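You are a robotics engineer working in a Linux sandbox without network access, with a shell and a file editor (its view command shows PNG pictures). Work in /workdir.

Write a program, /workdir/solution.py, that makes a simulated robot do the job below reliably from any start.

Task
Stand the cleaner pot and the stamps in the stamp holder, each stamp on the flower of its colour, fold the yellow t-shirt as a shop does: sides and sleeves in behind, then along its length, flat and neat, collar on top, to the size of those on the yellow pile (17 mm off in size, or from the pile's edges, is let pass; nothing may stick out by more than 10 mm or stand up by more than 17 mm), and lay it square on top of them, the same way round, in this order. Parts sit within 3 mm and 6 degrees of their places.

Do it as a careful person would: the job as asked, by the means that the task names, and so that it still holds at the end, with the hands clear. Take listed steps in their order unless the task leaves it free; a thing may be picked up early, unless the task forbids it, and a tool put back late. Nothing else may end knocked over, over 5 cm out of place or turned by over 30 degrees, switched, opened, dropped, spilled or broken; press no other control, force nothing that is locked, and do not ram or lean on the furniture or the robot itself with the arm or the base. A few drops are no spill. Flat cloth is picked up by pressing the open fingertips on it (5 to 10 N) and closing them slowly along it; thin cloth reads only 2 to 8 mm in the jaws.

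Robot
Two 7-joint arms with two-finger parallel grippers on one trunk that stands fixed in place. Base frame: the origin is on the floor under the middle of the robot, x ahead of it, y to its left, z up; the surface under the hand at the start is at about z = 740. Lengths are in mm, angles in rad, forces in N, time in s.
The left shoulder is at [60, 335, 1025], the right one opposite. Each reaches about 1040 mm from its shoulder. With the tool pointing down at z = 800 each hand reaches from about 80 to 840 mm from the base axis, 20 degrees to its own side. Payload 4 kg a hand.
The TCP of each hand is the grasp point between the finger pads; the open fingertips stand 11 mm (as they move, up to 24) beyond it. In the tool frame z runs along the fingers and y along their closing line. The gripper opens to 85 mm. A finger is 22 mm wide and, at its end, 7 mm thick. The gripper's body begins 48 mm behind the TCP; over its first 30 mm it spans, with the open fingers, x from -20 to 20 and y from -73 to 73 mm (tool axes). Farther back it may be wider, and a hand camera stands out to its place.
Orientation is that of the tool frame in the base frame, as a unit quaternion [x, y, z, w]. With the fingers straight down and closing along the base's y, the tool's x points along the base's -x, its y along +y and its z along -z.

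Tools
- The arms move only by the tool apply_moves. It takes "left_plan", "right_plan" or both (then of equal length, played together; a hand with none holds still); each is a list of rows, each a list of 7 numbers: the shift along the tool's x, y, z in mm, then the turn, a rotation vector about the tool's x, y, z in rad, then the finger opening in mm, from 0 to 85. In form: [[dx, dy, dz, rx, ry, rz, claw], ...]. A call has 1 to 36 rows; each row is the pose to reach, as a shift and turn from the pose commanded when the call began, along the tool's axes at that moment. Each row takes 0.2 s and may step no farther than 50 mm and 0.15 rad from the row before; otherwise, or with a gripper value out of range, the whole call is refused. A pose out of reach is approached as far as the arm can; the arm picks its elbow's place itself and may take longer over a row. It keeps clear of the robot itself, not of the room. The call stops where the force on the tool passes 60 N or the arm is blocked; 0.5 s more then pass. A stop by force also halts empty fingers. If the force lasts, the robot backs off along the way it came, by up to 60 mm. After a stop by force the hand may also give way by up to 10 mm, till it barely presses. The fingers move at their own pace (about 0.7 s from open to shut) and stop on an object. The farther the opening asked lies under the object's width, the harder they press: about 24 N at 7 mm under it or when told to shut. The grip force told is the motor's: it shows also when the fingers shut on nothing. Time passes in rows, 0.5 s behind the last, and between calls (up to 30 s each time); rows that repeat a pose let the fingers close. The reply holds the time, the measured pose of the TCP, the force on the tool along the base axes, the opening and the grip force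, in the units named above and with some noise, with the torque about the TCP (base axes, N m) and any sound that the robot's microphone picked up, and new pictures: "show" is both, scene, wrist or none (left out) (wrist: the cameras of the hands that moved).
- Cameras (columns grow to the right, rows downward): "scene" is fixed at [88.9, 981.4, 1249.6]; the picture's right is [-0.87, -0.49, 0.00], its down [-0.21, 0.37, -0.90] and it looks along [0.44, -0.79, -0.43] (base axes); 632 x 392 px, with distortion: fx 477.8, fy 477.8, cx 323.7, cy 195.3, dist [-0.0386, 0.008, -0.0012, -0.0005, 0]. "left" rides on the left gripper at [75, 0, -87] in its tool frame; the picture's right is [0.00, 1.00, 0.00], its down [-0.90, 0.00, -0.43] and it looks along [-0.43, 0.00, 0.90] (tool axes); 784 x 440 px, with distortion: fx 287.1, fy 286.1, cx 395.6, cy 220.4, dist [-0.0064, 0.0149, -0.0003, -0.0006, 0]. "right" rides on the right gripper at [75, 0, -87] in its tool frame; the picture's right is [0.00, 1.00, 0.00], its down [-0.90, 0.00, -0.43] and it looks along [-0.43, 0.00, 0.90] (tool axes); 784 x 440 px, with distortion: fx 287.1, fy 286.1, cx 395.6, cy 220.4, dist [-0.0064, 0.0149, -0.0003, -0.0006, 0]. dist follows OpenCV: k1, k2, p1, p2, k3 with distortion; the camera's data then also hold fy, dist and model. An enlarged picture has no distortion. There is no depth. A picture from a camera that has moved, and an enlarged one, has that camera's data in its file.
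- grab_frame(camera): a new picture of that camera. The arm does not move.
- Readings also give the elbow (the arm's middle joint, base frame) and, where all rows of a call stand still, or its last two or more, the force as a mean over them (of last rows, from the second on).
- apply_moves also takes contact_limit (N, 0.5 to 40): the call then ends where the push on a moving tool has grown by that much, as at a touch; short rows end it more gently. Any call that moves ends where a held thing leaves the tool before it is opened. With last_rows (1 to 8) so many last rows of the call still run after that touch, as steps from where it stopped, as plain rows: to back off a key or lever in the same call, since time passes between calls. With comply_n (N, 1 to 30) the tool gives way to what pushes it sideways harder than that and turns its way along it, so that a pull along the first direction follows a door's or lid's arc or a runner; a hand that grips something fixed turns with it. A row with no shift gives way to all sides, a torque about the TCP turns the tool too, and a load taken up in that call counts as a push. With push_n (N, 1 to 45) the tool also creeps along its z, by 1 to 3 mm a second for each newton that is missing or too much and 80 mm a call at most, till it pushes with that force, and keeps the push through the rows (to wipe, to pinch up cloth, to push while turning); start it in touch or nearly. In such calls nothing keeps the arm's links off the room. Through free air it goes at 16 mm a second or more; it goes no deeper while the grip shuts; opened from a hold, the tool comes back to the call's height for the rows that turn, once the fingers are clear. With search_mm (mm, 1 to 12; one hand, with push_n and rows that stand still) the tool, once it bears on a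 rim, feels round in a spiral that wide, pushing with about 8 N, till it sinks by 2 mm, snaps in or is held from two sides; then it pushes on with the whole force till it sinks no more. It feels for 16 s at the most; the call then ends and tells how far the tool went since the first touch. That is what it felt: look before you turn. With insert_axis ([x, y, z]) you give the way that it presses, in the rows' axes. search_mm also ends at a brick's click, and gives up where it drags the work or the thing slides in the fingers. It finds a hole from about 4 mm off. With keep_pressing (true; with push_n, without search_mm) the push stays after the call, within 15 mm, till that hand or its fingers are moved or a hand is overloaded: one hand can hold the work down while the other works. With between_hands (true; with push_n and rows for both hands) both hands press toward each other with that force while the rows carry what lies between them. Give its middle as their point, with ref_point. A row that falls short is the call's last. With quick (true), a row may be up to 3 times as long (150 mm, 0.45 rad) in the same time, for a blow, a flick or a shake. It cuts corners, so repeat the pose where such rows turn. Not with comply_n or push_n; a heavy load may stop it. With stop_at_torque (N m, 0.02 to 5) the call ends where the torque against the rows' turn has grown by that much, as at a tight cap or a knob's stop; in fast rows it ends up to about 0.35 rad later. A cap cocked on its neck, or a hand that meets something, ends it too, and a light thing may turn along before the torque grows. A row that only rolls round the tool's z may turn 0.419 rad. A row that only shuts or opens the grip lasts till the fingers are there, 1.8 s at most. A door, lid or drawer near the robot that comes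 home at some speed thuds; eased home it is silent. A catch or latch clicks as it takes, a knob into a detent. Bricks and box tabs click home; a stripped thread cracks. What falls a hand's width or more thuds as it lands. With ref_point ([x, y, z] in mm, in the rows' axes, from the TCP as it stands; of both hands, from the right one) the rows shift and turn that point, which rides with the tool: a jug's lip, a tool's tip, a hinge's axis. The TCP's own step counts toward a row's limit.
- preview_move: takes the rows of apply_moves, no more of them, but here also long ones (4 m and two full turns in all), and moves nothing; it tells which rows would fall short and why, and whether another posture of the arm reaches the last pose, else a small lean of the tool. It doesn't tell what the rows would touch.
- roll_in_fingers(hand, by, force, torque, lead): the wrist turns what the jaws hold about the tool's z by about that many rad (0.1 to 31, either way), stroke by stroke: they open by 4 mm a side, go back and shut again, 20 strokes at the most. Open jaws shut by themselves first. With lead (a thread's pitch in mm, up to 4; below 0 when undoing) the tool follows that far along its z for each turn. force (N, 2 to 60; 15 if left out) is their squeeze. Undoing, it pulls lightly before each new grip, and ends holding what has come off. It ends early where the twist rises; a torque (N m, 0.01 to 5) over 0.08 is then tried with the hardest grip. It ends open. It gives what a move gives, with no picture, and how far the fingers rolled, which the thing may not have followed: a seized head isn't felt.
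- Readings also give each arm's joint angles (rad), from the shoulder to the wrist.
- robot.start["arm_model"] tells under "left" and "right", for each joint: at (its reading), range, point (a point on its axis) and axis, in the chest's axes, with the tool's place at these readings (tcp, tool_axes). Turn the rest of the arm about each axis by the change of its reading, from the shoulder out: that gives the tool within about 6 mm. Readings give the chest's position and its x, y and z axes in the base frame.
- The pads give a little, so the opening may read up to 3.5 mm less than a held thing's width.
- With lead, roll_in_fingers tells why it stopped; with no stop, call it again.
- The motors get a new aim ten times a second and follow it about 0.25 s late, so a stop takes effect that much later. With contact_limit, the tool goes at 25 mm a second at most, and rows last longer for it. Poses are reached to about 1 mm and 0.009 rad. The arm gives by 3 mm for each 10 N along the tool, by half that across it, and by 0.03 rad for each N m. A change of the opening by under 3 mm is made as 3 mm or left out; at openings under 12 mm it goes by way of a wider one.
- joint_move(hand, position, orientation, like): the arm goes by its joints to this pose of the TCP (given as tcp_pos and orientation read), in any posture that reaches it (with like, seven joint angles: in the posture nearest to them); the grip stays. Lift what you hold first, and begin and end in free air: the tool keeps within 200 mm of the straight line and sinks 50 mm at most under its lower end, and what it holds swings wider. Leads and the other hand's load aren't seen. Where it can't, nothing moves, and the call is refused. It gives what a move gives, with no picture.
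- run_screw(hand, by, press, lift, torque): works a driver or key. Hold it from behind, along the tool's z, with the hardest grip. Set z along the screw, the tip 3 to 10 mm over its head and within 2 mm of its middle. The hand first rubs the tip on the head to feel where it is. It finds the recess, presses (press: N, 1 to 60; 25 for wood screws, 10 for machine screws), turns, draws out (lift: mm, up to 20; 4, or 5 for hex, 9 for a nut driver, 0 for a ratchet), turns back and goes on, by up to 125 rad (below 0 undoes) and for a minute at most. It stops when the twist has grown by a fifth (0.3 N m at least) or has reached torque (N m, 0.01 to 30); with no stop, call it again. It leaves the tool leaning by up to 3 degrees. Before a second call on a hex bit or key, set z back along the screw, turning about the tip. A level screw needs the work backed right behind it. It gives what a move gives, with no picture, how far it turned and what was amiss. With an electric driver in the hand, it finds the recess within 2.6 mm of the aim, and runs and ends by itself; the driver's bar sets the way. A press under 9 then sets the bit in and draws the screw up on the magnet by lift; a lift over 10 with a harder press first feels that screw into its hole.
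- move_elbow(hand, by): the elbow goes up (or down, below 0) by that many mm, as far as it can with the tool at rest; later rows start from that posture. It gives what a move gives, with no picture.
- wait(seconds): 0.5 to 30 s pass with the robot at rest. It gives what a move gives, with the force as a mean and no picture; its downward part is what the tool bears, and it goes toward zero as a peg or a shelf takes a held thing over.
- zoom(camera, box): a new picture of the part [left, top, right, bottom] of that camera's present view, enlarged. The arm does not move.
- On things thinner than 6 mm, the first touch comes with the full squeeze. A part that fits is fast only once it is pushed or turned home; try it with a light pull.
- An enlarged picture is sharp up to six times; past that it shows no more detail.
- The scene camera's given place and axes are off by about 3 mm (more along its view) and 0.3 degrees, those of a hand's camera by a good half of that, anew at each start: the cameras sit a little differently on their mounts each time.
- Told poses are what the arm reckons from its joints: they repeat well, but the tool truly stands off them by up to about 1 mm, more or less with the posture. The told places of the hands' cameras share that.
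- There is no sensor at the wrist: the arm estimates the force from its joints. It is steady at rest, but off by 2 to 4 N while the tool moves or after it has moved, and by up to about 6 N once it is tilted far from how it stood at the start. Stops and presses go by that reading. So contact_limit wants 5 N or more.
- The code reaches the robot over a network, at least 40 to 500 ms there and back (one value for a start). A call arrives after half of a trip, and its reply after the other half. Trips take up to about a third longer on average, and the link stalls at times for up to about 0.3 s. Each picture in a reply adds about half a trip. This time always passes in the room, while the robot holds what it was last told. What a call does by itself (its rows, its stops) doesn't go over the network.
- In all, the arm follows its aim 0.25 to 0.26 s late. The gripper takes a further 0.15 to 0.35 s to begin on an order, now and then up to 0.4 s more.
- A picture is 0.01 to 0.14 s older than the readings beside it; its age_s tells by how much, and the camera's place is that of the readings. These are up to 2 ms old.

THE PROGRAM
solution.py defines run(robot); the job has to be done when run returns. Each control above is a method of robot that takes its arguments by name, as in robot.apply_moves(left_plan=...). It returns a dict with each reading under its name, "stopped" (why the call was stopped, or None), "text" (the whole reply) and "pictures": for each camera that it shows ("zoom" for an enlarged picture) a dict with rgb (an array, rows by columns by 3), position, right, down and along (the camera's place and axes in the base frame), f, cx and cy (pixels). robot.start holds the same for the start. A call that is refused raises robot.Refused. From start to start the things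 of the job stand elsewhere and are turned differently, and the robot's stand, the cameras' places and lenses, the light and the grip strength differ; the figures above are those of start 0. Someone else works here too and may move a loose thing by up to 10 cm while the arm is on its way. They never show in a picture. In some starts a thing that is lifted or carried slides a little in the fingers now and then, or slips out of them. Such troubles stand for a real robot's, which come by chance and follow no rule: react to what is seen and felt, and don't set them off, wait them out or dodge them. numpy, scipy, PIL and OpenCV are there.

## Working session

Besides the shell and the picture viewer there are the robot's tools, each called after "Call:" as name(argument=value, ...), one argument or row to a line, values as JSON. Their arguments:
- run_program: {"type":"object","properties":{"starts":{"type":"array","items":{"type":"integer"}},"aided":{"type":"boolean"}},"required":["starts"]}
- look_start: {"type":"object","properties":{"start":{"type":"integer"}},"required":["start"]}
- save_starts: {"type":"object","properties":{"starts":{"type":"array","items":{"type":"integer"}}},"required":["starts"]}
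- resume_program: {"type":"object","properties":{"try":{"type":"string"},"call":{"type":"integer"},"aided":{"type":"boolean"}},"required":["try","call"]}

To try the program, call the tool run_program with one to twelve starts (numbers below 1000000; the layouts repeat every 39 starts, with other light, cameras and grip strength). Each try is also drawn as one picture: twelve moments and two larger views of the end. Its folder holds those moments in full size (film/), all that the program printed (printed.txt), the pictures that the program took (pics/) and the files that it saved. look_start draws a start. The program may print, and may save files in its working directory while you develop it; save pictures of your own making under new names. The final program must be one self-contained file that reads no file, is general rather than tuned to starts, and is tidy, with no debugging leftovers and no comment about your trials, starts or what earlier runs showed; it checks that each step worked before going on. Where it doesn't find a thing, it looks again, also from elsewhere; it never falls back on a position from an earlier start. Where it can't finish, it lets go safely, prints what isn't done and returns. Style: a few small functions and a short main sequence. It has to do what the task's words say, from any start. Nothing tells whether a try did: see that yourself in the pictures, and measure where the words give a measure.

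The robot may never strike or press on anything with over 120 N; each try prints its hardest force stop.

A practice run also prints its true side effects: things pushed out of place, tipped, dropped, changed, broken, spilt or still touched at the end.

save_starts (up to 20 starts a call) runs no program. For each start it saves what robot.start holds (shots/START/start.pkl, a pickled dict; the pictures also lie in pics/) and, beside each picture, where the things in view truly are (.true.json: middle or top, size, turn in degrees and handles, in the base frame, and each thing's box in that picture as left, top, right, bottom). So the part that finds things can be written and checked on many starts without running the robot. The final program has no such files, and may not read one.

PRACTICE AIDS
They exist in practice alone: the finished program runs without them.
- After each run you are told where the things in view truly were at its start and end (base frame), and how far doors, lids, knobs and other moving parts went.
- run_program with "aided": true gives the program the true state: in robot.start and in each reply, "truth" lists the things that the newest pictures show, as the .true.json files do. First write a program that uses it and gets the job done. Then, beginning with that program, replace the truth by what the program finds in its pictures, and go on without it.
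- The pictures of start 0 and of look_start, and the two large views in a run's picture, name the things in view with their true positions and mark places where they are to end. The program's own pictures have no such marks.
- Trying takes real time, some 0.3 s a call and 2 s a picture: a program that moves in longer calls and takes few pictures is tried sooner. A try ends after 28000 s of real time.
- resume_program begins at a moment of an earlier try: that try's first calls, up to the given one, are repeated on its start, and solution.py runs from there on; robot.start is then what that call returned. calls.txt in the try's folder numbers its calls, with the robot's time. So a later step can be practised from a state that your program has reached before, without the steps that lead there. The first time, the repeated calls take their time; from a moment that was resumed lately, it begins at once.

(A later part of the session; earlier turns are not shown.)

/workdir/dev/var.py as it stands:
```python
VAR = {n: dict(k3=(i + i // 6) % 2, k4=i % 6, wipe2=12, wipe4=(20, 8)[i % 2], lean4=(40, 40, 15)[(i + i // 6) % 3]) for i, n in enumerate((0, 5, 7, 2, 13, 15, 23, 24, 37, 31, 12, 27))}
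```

View /workdir/viz/s.png

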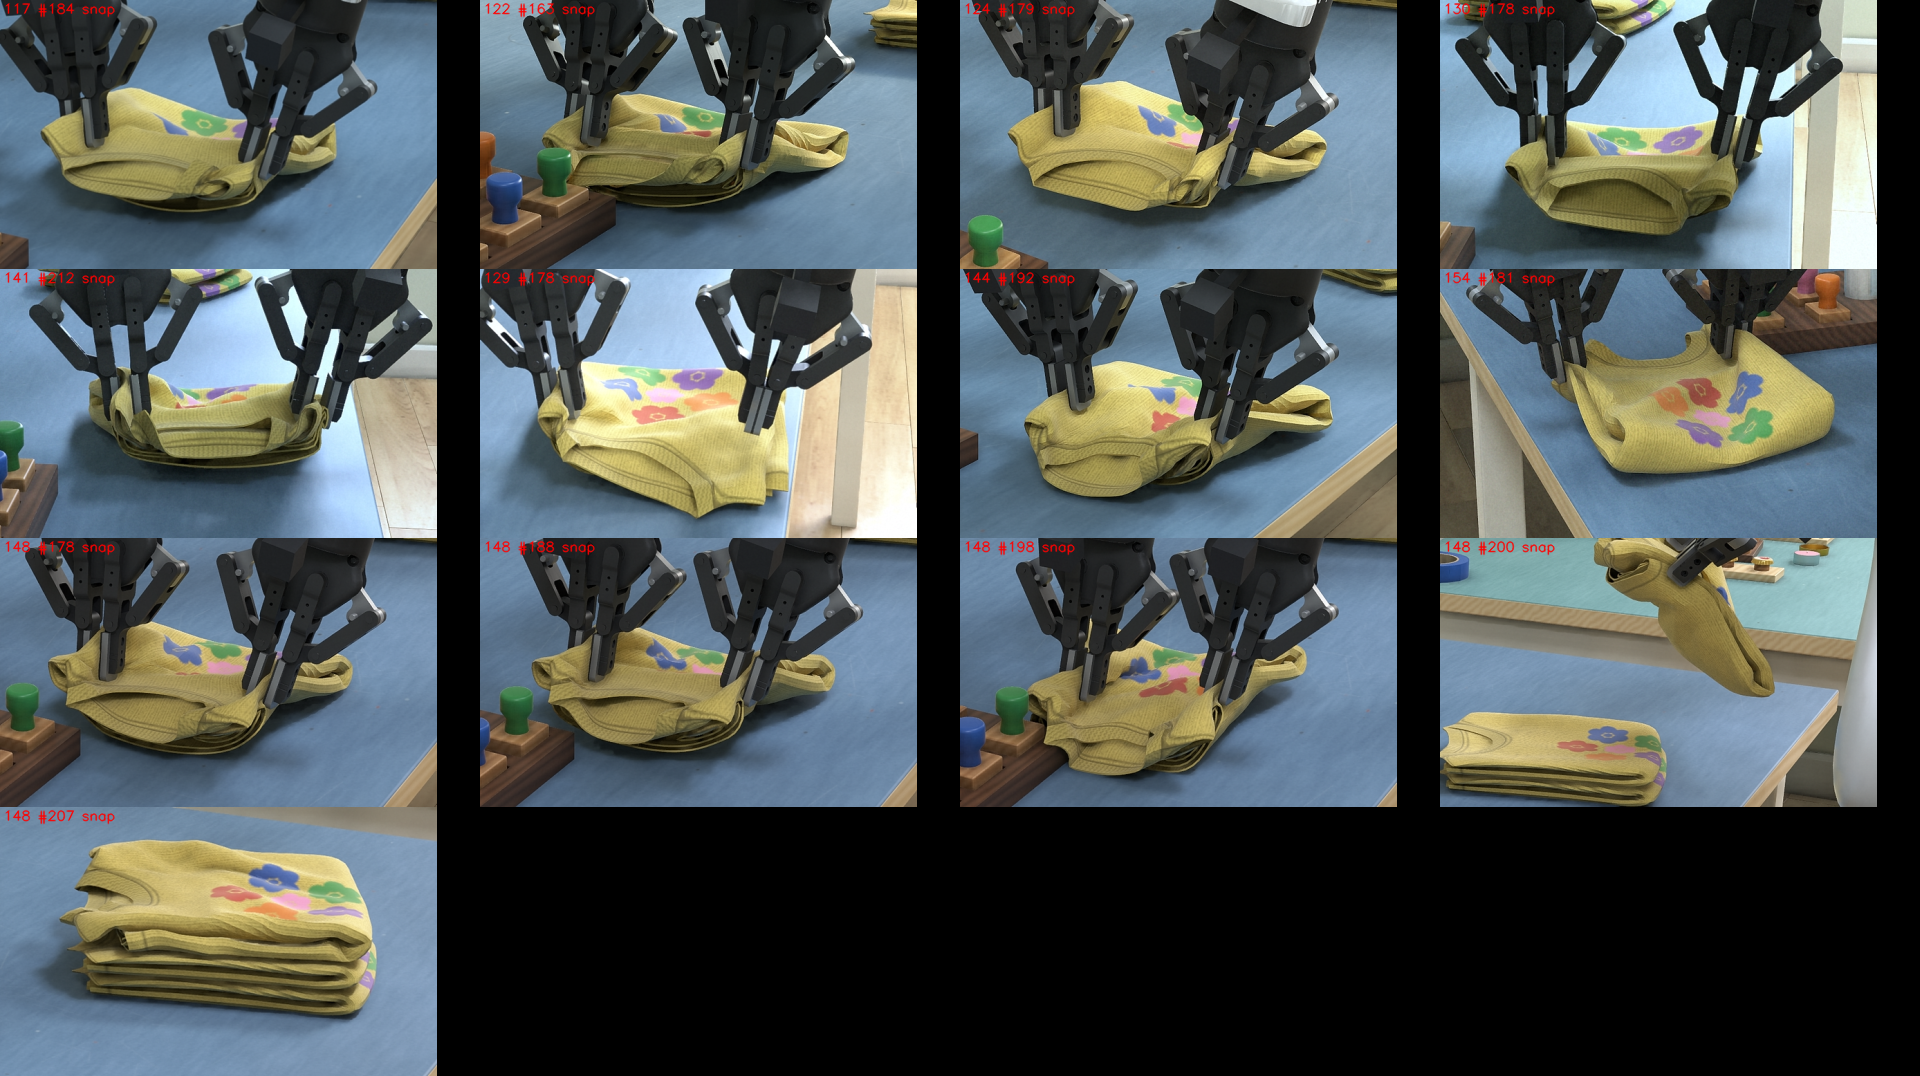

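```bash
cd /workdir && wc -l dev/*.py && cat dev/build.sh && cat dev/lib.py
```

```text
   198 dev/base.py
    31 dev/c1.py
    37 dev/common.py
    38 dev/dbg.py
    16 dev/e1.py
    27 dev/e2.py
    60 dev/e3.py
    99 dev/e4.py
   109 dev/e5.py
    32 dev/e6.py
   106 dev/e7.py
   101 dev/e8.py
    10 dev/lg.py
   251 dev/lib.py
   177 dev/lib_old.py
    57 dev/mock.py
    20 dev/piles.py
    13 dev/plan0.py
    79 dev/s1.py
    76 dev/s2.py
    17 dev/sheet.py
    19 dev/show.py
     1 dev/start7.py
    29 dev/t1.py
    11 dev/t2.py
    18 dev/t3.py
    14 dev/t4.py
    10 dev/t5.py
    37 dev/t6.py
    20 dev/t7.py
    20 dev/t8.py
    18 dev/tags.py
   190 dev/task1.py
   254 dev/task2.py
    30 dev/tv.py
     1 dev/var.py
   266 dev/vis.py
    99 dev/wrap.py
  2591 total
#!/bin/sh
cd /workdir/dev
if [ "$1" = final ]; then cat lib.py vis.py task1.py task2.py > ../solution.py; else cat lib.py vis.py task1.py task2.py wrap.py var.py $1 > ../solution.py; fi
python3 -m pyflakes ../solution.py 2>/dev/null; python3 -m py_compile ../solution.py
import cv2
import numpy as np
from scipy.optimize import least_squares, linear_sum_assignment
from scipy.spatial.transform import Rotation

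HANDS = ("left", "right")
Z = np.array([0.0, 0.0, 1.0])
DOWN = Rotation.from_quat([0, 1, 0, 0])
FINGER, WRIST = 24.0, 309.0
UPPER_ARM, FOREARM = 420.8, 314.3
EYE, SIGHT = np.array([75.0, 0.0, -111.0]), np.array([-0.2, 0.0, 0.98])
TILTS = sorted(np.arange(-60, 66, 1.0), key=lambda t: abs(t - 0.1))
TABLE, CLEAR = 740.0, 850.0


class Undone(Exception):
    pass


def heading(angle):
    return np.array([np.cos(np.radians(angle)), np.sin(np.radians(angle)), 0.0])


def bearing(v):
    return np.degrees(np.arctan2(v[1], v[0]))


def wrap(angle, period=360):
    return (angle + period / 2) % period - period / 2


def ease(t):
    t = np.clip(t, 0, 1)
    return t * t * (3 - 2 * t)


def steps(n):
    return np.arange(1, n + 1) / n


def pose(tip, yaw, claw, tilt=(0, 0)):
    """Fingertip place, tilt (the way the fingers point off the vertical, degrees), yaw (0: camera at -x) and opening."""
    return np.r_[tip, tilt[0], tilt[1], yaw, claw].astype(float)


def raised(p, by=0.0, claw=None):
    return np.r_[p[:3] + by * Z, p[3:6], p[6] if claw is None else claw]


def moved(p, by):
    return np.r_[p[:3] + by, p[3:]]


def backed(p, by, claw=None):
    return np.r_[p[:3] - by * axis_of(p), p[3:6], p[6] if claw is None else claw]


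def turn_of(p):
    return Rotation.from_rotvec(np.radians([p[4], -p[3], 0])) * Rotation.from_euler("z", p[5], degrees=True) * DOWN


def axis_of(p):
    angle = np.radians(np.hypot(p[3], p[4]))
    return np.r_[np.radians(p[3:5]) * np.sinc(angle / np.pi), -np.cos(angle)]


def tcp_of(p):
    return p[:3] - FINGER * axis_of(p)


class Arm:
    def __init__(self, start, hand):
        m = start["arm_model"][hand]
        self.hand, self.side = hand, 1 if hand == "left" else -1
        self.at, self.limit = np.array(m["at"]), np.array(m["range"])
        self.point, self.axis = np.array(m["point"]) + start["chest position"], np.array(m["axis"])
        self.tcp, self.axes = np.array(m["tcp"]) + start["chest position"], np.array(m["tool_axes"]).T
        self.shoulder = self.point[1]
        self.parked = pose((420, 560 * self.side, 1000), 180, 85)

    def forward(self, q):
        turns = Rotation.from_rotvec(self.axis * (q - self.at)[:, None]).as_matrix()
        r, t, joints = np.eye(3), np.zeros(3), []
        for turn, p in zip(turns, self.point):
            joints.append(r @ p + t)
            t = t + r @ (p - turn @ p)
            r = r @ turn
        return r @ self.tcp + t, r @ self.axes, np.array(joints)

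    def wrist(self, p):
        return p[:3] - (WRIST + FINGER) * axis_of(p)

    def middle_yaw(self, p):
        return bearing(self.wrist(p) - self.shoulder) + 180

    def posture(self, p, swivel=15.0):
        """Joint angles for a pose, with the elbow up and a little outward."""
        want = turn_of(p).as_matrix()
        along = self.wrist(p) - self.shoulder
        out = heading(bearing(along) + 90 * self.side)
        up = np.cross(along / np.linalg.norm(along), out) * self.side
        normal = out * np.cos(np.radians(swivel)) - up * np.sin(np.radians(swivel))

        def miss(q):
            tcp, axes, joints = self.forward(q)
            return np.r_[tcp - tcp_of(p), 200 * (axes - want).ravel(), 0.03 * (joints[3] - joints[1]) @ normal]
        low, high = self.limit[:, 0] + 0.06, self.limit[:, 1] - 0.06
        low[3] = 0.25
        roll = -self.side * np.radians(wrap(p[5] - self.middle_yaw(p)))
        seed = np.clip([-np.radians(bearing(along)) * self.side, 0.7, 0, 1.2, 0, 1.2, roll], low + 0.01, high - 0.01)
        return least_squares(miss, seed, bounds=(low, high), max_nfev=40).x

    def strain(self, p):
        """How far a pose lies outside the arm's comfortable range; not above 0 within it."""
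        along, axis = self.wrist(p) - self.shoulder, axis_of(p)
        d, out = np.linalg.norm(along), heading(bearing(along))
        slope = np.arccos(np.clip((d * d + FOREARM ** 2 - UPPER_ARM ** 2) / (2 * d * FOREARM), -1, 1)) - np.arcsin(along[2] / d)
        bend = np.arccos(np.clip((out * np.cos(slope) - Z * np.sin(slope)) @ axis, -1, 1))
        pitch = np.arctan2(-axis[2], axis @ out) - slope
        return max(d - 715, 275 - d, 300 * (bend - 1.9), 300 * (0.2 - pitch))

    def easiest(self, poses):
        """The first pose that the arm reaches well, else the one that strains it least."""
        tried = []
        for p in poses:
            tried.append((self.strain(p), p))
            if tried[-1][0] <= 0:
                break
        return min(tried, key=lambda t: t[0])[1]

    def eased(self, p, way=None):
        """The pose with the least extra tilt (along way, else along the arm) that the arm reaches well."""
        way = heading(bearing(p[:3] - self.shoulder)) if way is None else way
        return self.easiest(p + np.r_[0, 0, 0, tilt * way[:2], 0, 0] for tilt in TILTS)

    def viewpoint(self, centre, distance, yaw=180):
        """A pose that has a point in the upper half of the picture, clear of the fingers, seen as steeply as the arm allows."""
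        way = heading(bearing(centre - self.shoulder))
        turns = (pose((0, 0, 0), yaw, 85, tilt * way - 11 * heading(yaw)) for tilt in TILTS)
        return self.easiest(np.r_[centre - turn_of(p).apply(EYE + distance * SIGHT), p[3:]] for p in turns)


class Rig:
    def __init__(self, robot):
        self.robot, self.read = robot, dict(robot.start)
        self.arms = {h: Arm(robot.start, h) for h in HANDS}
        self.mounts = {h: self.mount(h, robot.start["pictures"][h]) for h in HANDS}
        self.gains, self.nearer = {}, dict.fromkeys(HANDS, 0.0)
        self.claw = {h: float(np.clip(self.read[h + "_width"], 0, 85)) for h in HANDS}

    def take(self, reply):
        self.read.update(reply)
        return reply

    def width(self, hand):
        return self.read[hand + "_width"]

    def in_tool(self, hand, way):
        return Rotation.from_quat(self.read[hand + "_orientation"]).inv().apply(way)

    def mount(self, hand, cam):
        axes = {k: self.in_tool(hand, cam[k]) for k in ("right", "down", "along")}
        return dict(cam, position=self.in_tool(hand, np.subtract(cam["position"], self.read[hand + "_tcp_pos"])), **axes)

    def at(self, hand):
        turn = Rotation.from_quat(self.read[hand + "_orientation"])
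        z, arm = turn.apply(Z), self.arms[hand]
        tilt = heading(bearing(z)) * np.degrees(np.arccos(np.clip(-z[2], -1, 1)))
        x = (Rotation.from_rotvec(np.radians([-tilt[1], tilt[0], 0])) * turn).apply([-1, 0, 0])
        p = pose(self.read[hand + "_tcp_pos"] + FINGER * z, bearing(x), self.claw[hand], tilt)
        near = arm.middle_yaw(p) - arm.side * np.degrees(self.read[hand + "_joint angles"][6])
        p[5] = near + wrap(p[5] - near)
        return p

    def rows(self, hand, poses):
        back = Rotation.from_quat(self.read[hand + "_orientation"]).inv()
        return [np.r_[back.apply(tcp_of(p) - self.read[hand + "_tcp_pos"]), (back * turn_of(p)).as_rotvec(), p[6]].tolist() for p in poses]

    def go(self, ways, step=46.0, **options):
        """Takes the hands through their lists of poses, together. False if they were stopped or fell short."""
        ways = {h: np.atleast_2d(w) for h, w in ways.items()}
        tracks = {h: [self.at(h)] for h in ways}
        for i in range(max(map(len, ways.values()))):
            legs = {h: (tracks[h][-1], w[min(i, len(w) - 1)]) for h, w in ways.items()}
            n = max(max(np.linalg.norm(tcp_of(b) - tcp_of(a)) / step, np.linalg.norm((b - a)[3:6]) / 7.5) for a, b in legs.values())
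            for h, (a, b) in legs.items():
                tracks[h] += [np.r_[(a + (b - a) * t)[:6], b[6]] for t in steps(max(1, int(np.ceil(n))))]
        for i in range(1, len(next(iter(tracks.values()))), 36):
            reply = self.take(self.robot.apply_moves(**{h + "_plan": self.rows(h, t[i:i + 36]) for h, t in tracks.items()}, **options))
            self.claw.update({h: t[i:i + 36][-1][6] for h, t in tracks.items()})
            if reply["stopped"] or "out of reach" in reply["text"]:
                return False
        return True

    def jump(self, hand, p):
        try:
            self.take(self.robot.joint_move(hand=hand, position=tcp_of(p).tolist(), orientation=turn_of(p).as_quat().tolist(),
                                            like=self.arms[hand].posture(p).tolist()))
        except self.robot.Refused:
            pass
        return self.go({hand: p})

    def over(self, hand, p):
        return self.arms[hand].eased(raised(p, max(CLEAR - p[2], 0)))

    def travel(self, **goals):
        """Takes hands to their poses above the things on the table; a hand without a goal gets out of the way first."""
        in_way = any(h not in goals and np.abs(self.at(h) - a.parked)[:6].max() > 20 for h, a in self.arms.items())
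        for group in ({h: raised(a.parked, claw=self.claw[h]) for h, a in self.arms.items() if in_way}, goals):
            ways = {h: [raised(self.over(h, self.at(h)), claw=p[6]), self.over(h, p), p] for h, p in group.items()}
            if ways and not self.go(ways):
                self.go({h: self.arms[h].eased(raised(self.at(h), 50)) for h in group})
                if not all(self.jump(h, self.over(h, p)) and self.go({h: p}) for h, p in group.items()):
                    raise Undone("an arm cannot get to its place")

    def look(self, hand, centre=None, radius=None):
        """A picture from a hand's camera; with a centre and a radius, of that part alone."""
        if centre is None:
            cam = self.robot.grab_frame(camera=hand)["pictures"][hand]
            self.gains.setdefault(hand, white_balance(cam["rgb"]))
        else:
            mount, point = self.mounts[hand], self.in_tool(hand, centre - self.read[hand + "_tcp_pos"])
            size = np.array(mount["rgb"].shape[1::-1])
            middle, half = np.clip(project(mount, point), 20, size - 20), radius * mount["f"] / np.linalg.norm(point - mount["position"])
            corners = np.clip([middle - half, middle + half], 0, size)
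            cam = self.robot.zoom(camera=hand, box=corners.astype(int).ravel().tolist())["pictures"]["zoom"]
        return dict(cam, position=cam["position"] + self.nearer[hand] * np.array(cam["along"]), gain=exposed(cam["rgb"], self.gains[hand]), claw=self.claw[hand])

    def view(self, hand, centre, distance, yaw=180):
        self.travel(**{hand: self.arms[hand].viewpoint(np.asarray(centre, float), distance, yaw)})
        return self.look(hand)

    def search(self, hands, spot, what, first=(630, 335, 580)):
        """Looks over the table from one place after another until spot finds something in a picture."""
        for x, y, distance in (first, (760, 335, 540), (440, 335, 520), (600, 40, 600), (440, 40, 520), (460, 560, 420), (620, 260, 400)):
            for hand in hands:
                found = spot(self.view(hand, (x, y * self.arms[hand].side, TABLE), distance))
                if found is not None:
                    return found
        raise Undone(f"the {what} is nowhere to be seen")


def project(cam, pts):
    d = np.asarray(pts, float) - cam["position"]
    z = np.maximum(d @ cam["along"], 1e-3)
    x, y = d @ cam["right"] / z, d @ cam["down"] / z
    k1, k2, p1, p2, k3 = cam.get("dist", np.zeros(5))
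    r2 = np.minimum(x * x + y * y, 4.0)
    s = 1 + r2 * (k1 + r2 * (k2 + r2 * k3))
    return np.stack([cam["cx"] + cam["f"] * (x * s + 2 * p1 * x * y + p2 * (r2 + 2 * x * x)),
                     cam["cy"] + cam.get("fy", cam["f"]) * (y * s + p1 * (r2 + 2 * y * y) + 2 * p2 * x * y)], -1)
```

```bash
cd /workdir && cat dev/task2.py
```

```text
FIRST_FOLD, WIDTH, LENGTH = 99, 186, 220
P = dict(wipe2=12, wipe=20, wipe4=20, k3=0, k4=0, lean4=40)
PINCH3 = [(8, 40, 0, 1, 10), (8, 40, 0, 0, 8)]
PINCH4 = [(22, 56, 12, 0, 10, 3), (22, 56, 12, 0, 18, 3), (18, 48, 9, 0, 14, 3), (26, 64, 12, 0, 14, 3), (14, 52, 12, 0.5, 14, 10), (10, 48, 12, 1, 18, 16)]


def find_pile(rig):
    for distance in (360, 420, 300):
        rough = rig.search(["right"], spot_pile, "yellow pile", (540, 400, 540))
        pile = fit_pile(rig.view("right", rough(), distance), rough)
        if pile:
            return pile
    raise Undone("the yellow pile cannot be made out")


def find_shirt(rig):
    """The place of the spread t-shirt: the middle of its hem, heading for the collar."""
    for hand in ("right", "left", "right"):
        rough = rig.search([hand], fit_shirt, "t-shirt", (600, 20, 600))
        shirt = fit_shirt(rig.view(hand, rough(-15), 600), rough)
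        if shirt:
            return shirt.moved(SHIRT[0, 0])
    raise Undone("the t-shirt does not lie spread out")


def measure(rig, hand, place, length, across, pile, height=6):
    """Looks down on the cloth that runs ahead from a place."""
    middle = place.moved(length / 2, np.mean(across), height)
    cam = rig.view(hand, middle(), 1.35 * np.ptp(across) + 30)
    return Cloth(cloth_points(Plan(cam, middle, (length / 2 + 50, np.ptp(across) / 2 + 30), 1), pile), place)


def follow(rig, path):
    return rig.go({h: [poses[h] for poses in path] for h in path[0]})


def pinch(rig, grips, inward=None, least=1.5, force=7, over=8):
    """Presses the open fingertips on the cloth and closes them; at an edge, the inner finger stays where it is. Lets go if it holds too little."""
    rig.travel(**{h: rig.arms[h].eased(backed(p, 80)) for h, p in grips.items()})
    if rig.go({h: [backed(p, over + by) for by in (30, 10, 0)] for h, p in grips.items()}):
        plans = {}
        for h, p in grips.items():
            sweep = np.sign(rig.in_tool(h, inward[h])[1]) * np.linalg.norm(inward[h]) if inward else 0
            closing = [(p[6] - w, w if w >= 12 else 0) for w in np.r_[np.arange(p[6] - 4, 0, -4), 0, 0, 0]]
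            plans[h + "_plan"] = [[0, sweep * shut / 2, 0, 0, 0, 0, float(w)] for shut, w in [(0, p[6])] * (4 + over // 5) + closing]
        reply = rig.take(rig.robot.apply_moves(push_n=force, **plans))
        rig.claw.update(dict.fromkeys(grips, 0))
        if reply["stopped"]:
            rig.go({h: [rig.at(h)] * 2 for h in grips})
        if holds(rig, grips, least):
            return True
    let_go(rig, grips, 26)
    return False


def holds(rig, hands, least):
    return min(rig.width(h) for h in hands) >= least


def let_go(rig, hands, opening=18, wipe=None):
    """Opens the fingers and draws them off the cloth, sideways first by the wipe, which strokes a pinched edge flat."""
    at = {h: raised(rig.at(h), claw=opening) for h in hands}
    off = {h: rig.arms[h].eased(moved(p, wipe[h] if wipe else 0)) for h, p in at.items()}
    rig.go({h: [at[h], backed((at[h] + p) / 2, 1), backed(p, 6), backed(p, 25), rig.arms[h].eased(raised(backed(p, 25), 50))] for h, p in off.items()})


def swing(rig, ends, rises, n=14):
    """Takes the hands over an arc to their end poses."""
    starts = {h: rig.at(h) for h in ends}

    def on_arc(h, t):
        a, b = starts[h], ends[h]
        return np.r_[a[:3] + (b - a)[:3] * (1 - np.cos(np.pi * t)) / 2 + rises[h] * np.sin(np.pi * t) * Z, (a + (b - a) * ease(1.3 * t))[3:6], 0]
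    return follow(rig, [{h: rig.arms[h].eased(on_arc(h, t)) for h in ends} for t in steps(n)])


def between(a, b, t):
    return Place(a() + (b() - a()) * t, a.angle + (b.angle - a.angle) * t)


def bar(rig, middle, lean=0, claw=0, way=None):
    """Poses for the hands at the two ends of the t-shirt's length, closing across it."""
    along, tilt = heading(middle.angle), lean * heading(middle.angle + 90)
    right = rig.arms["right"].eased(pose(middle(182), middle.angle + 180, claw, tilt), way)
    ahead = right[3:5] @ along[:2]
    aside = np.clip(ahead, max(ahead - 25, 0), max(ahead - 25, 28)) * along
    return dict(left=rig.arms["left"].eased(pose(middle(-182), middle.angle + 180, claw, tilt + aside), way), right=right)


def lay_face_down(rig, line, body, strip):
    """Lifts the t-shirt, held along its first fold, till it hangs, and lays it out face down with that side and sleeve on its back."""
    a, b = line.moved(0, 60 * body, 385), strip.moved(214, 275, 385)
    path = [bar(rig, between(a, b, s).moved(0, 60 * body * (ease(t) - 1), 381 * (ease(0.1 + 0.9 * t) - 1)), 35 * s)
            for t, s in zip(steps(26) * 26 / 12, ease(steps(26) * 1.25 - 0.25))]
    down = [(275, 385)] * 3 + [(277, 367), (275, 353), (267, 340), (249, 325), (224, 305)] + [(224 - 295 * t, 305 - 289 * t) for t in steps(12)] + [(-91, 12)]
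    follow(rig, path + [bar(rig, strip.moved(214, v, z), 35) for v, z in down])
    let_go(rig, HANDS)


def turn_over(rig, strip):
    for _ in range(3):
        line = find_shirt(rig).moved(216, FIRST_FOLD)
        if pinch(rig, bar(rig, line, claw=30, way=heading(line.angle))):
            return lay_face_down(rig, line, -1, strip)
    raise Undone("the t-shirt cannot be picked up")


def lay_again(rig, cloth, strip):
    """Takes the t-shirt up by its first fold, so that it hangs out smooth, and lays it out anew."""
    rear = cloth.corner(-1, -1)[0]
    a, b = (strip(u, cloth.span(1, u)[0] + 12) for u in (rear + 30, rear + 385))
    line = Place((a + b) / 2 + 4 * heading(strip.angle), bearing(b - a))
    if pinch(rig, bar(rig, line, claw=40, way=heading(line.angle)), dict.fromkeys(HANDS, heading(line.angle + 90)), over=14):
        lay_face_down(rig, line.moved(0, 16), 1, strip)


def lies_flat(cloth):
    """Whether the t-shirt lies with one side folded and the other spread out."""
    near, hem, cuff = cloth.corner(-1, -1), cloth.corner(-1, 1), cloth.corner(0.27, 0.96)
    widths = [np.ptp(cloth.span(1, near[0] + u)) for u in (25, 110, 200)]
    return np.abs(np.r_[hem - near - (0, 255), cuff - near - (330, 340)]).max() < 25 and np.ptp(widths) < 14


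def is_strip(cloth):
    """Whether the cloth is a straight strip as wide as the shirts on the pile."""
    edges = np.array([cloth.span(1, u) for u in np.linspace(15, cloth.span(0)[1] - 45, 12)])
    return np.abs(edges - (-WIDTH / 2, WIDTH / 2)).max() < 9


def fold_side(rig, cloth):
    """Folds the far side and its sleeve over, by the corners of the hem and the cuff."""
    strip, back = cloth.place, -heading(cloth.place.angle + 90)
    corners = cloth.corner(-1, 1) + (16, -3), cloth.corner(0.27, 0.96) - (2, 9)
    grips, ends, rises = {}, {}, {}
    for h, (u, v), yaw, claw, bend, z in zip(HANDS, corners, (strip.angle + 180, strip.angle + 344), (36, 36), (24, 34), (12, 18)):
        near = cloth.span(1, u)[0]
        grips[h] = rig.arms[h].eased(pose(strip(u, v), yaw, claw), heading(yaw + 180))
        ends[h] = pose(strip(u, 2 * (near + WIDTH) + bend - v + claw / 2 - 18, z), yaw, 0, -40 * back)
        rises[h] = 0.8 * (v - near - WIDTH)
    if not pinch(rig, grips, dict.fromkeys(HANDS, back)):
        return False
    swing(rig, ends, rises)
    let_go(rig, HANDS, wipe=dict.fromkeys(HANDS, P["wipe2"] * back))
    return True


def fold_sides(rig, strip, pile):
    turn_over(rig, strip)
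    for _ in range(4):
        cloth = measure(rig, "right", strip, 450, (-110, 260), pile)
        if lies_flat(cloth):
            if not fold_side(rig, cloth):
                continue
            cloth = measure(rig, "right", strip, 450, (-125, 125), pile)
            if is_strip(cloth.squared()):
                return cloth.squared()
        lay_again(rig, cloth, strip)
    raise Undone("the t-shirt's sides are not folded neatly")


def end_grips(rig, cloth, inset, claw, roll=0, apart=75):
    """Poses for the hands side by side at the corners of the cloth's front end, closing across that edge, and the way into the cloth."""
    place, grips = cloth.place, {}
    back, forward = -heading(place.angle), heading(wrap(place.angle + 90, 180))
    for h, arm in rig.arms.items():
        v = -arm.side * apart * (forward @ heading(place.angle + 90))
        tip = place(cloth.span(0, v, 4)[1] - inset, v, 3)
        grips[h] = arm.eased(pose(tip, bearing(forward) + 180, claw, 14 * (h == "left") * forward + roll * back), forward)
    grips["left"][3] = max(grips["left"][3], grips["right"][3] + 12)
    return grips, dict.fromkeys(HANDS, back)


def fold_length(rig, cloth, attempt):
    """Folds the collar end over onto the hem, by the edges of the shoulders."""
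    strip, collar, ends = cloth.place, cloth.span(0)[1], {}
    inset, claw, roll, anchor, force = PINCH3[(attempt + P["k3"]) % 2]
    grips, inward = end_grips(rig, cloth, inset, claw, roll)
    for h, p in grips.items():
        u, v = strip.local(p[:3])
        ends[h] = rig.arms[h].eased(np.r_[strip(2 * (collar - LENGTH) - 37 - (u - claw / 2), v, 22), p[3:]])
    ends["left"][3] = max(ends["left"][3], ends["right"][3] + 12)
    if not pinch(rig, grips, inward if anchor else None, 2, force, 15):
        return False
    swing(rig, ends, dict.fromkeys(HANDS, 80), 18)
    let_go(rig, HANDS, 24, {h: P["wipe"] * way for h, way in inward.items()})
    return True


def corner_grip(arm, cloth, hem, inset, claw, most):
    """A pose for pinching all layers at a side of the collar end; the fingers point inward as far as the arm allows."""
    packet, side = cloth.place, arm.side
    front, inward = heading(packet.angle), -side * heading(packet.angle + 90)
    u = min(cloth.corner(1, side)[0], hem) - 15
    tip = packet(u, cloth.span(1, u)[int(side > 0)] - side * inset, 4)
    return arm.easiest(pose(tip, packet.angle + 180, claw, roll * inward + lean * front) for limit in (16, 24, 32, 45) for roll in np.arange(most, -4, -3) for lean in TILTS[:2 * limit:3])


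def stack(rig, cloth, hem, pile, attempt):
    """Lifts the folded t-shirt by the corners of its collar end and lays it on the pile, fold first."""
    packet, goal = cloth.place, pile.moved(-112)
    inset, claw, roll, anchor, force, spread = PINCH4[(attempt + P["k4"]) % 6]
    grips = {h: corner_grip(arm, cloth, packet.local(hem)[0], inset, claw, roll) for h, arm in rig.arms.items()}
    if not pinch(rig, grips, {h: -anchor * arm.side * heading(packet.angle + 90) for h, arm in rig.arms.items()}, 5.5, force, 30):
        return False
    held = {h: packet.local(rig.at(h)[:3]) + (0, spread * arm.side) for h, arm in rig.arms.items()}
    hang = np.mean([u for u, _ in held.values()])

    def hands(fold, u, z, lean):
        front, left = heading(fold.angle), heading(fold.angle + 90)
        return {h: arm.eased(pose(fold(u + held[h][0] - hang, held[h][1], z), fold.angle + 180, 0, (12 + (P["lean4"] - 12) * lean) * front - 14 * arm.side * left))
                for h, arm in rig.arms.items()}
    a, b = packet.moved(15, 0, hang + 80), goal.moved(5, 0, hang + 45)
    path = [hands(packet, 15 + (hang - 10) * np.cos(t), 10 + (hang + 70) * np.sin(t), np.sin(t)) for t in steps(9) * np.pi / 2]
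    path += [hands(between(a, b, t), 0, 0, 1) for t in np.r_[ease(steps(20)), 1, 1]]
    down = [hands(goal, 5 + (hang - 3) * np.sin(t) ** 1.3, 22 + (hang - 15) * abs(np.cos(t)) ** 1.3, np.cos(t)) for t in steps(12) * np.pi / 2]
    both = max(7, sum(np.hypot(*poses["left"][3:5]) < 68 and rig.arms["left"].strain(poses["left"]) <= 0 for poses in down))
    outward = {h: P["wipe4"] * arm.side * heading(goal.angle + 90) for h, arm in rig.arms.items()}
    if follow(rig, path) and follow(rig, down[:both]) and both < len(down):
        let_go(rig, ["left"], 26, outward)
        rig.go({"right": [poses["right"] for poses in down[both:]]})
    let_go(rig, [h for h in HANDS if rig.claw[h] == 0], 26, outward)
    return True


def fold_shirt(rig, holder):
    pile = find_pile(rig)
    room = holder(0, -92)[1] - 45, pile()[1] + 585
    strip = Place((max(480, holder()[0] - 195), min(room[0], max(room[1], 190)), TABLE), -90)
    cloth = fold_sides(rig, strip, pile)
    for attempt in range(4):
        if fold_length(rig, cloth, attempt):
            break
        cloth = measure(rig, "right", strip, 450, (-125, 125), pile).squared()
    else:
        raise Undone("the t-shirt is not folded along its length")
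    for attempt in range(4):
        if stack(rig, measure(rig, "left", cloth.place.moved(200, turn=180), LENGTH, (-125, 125), pile, 12).squared(), cloth.place(), pile, attempt):
            break
    else:
        raise Undone("the t-shirt is not on the pile")
    rig.view("right", pile(), 380, pile.angle + 180)


def run(robot):
    rig = Rig(robot)
    try:
        for hand, arm in rig.arms.items():
            rig.jump(hand, arm.parked)
        fold_shirt(rig, fill_holder(rig))
    except Undone as undone:
        print("Not done:", undone)
    rig.travel()
```

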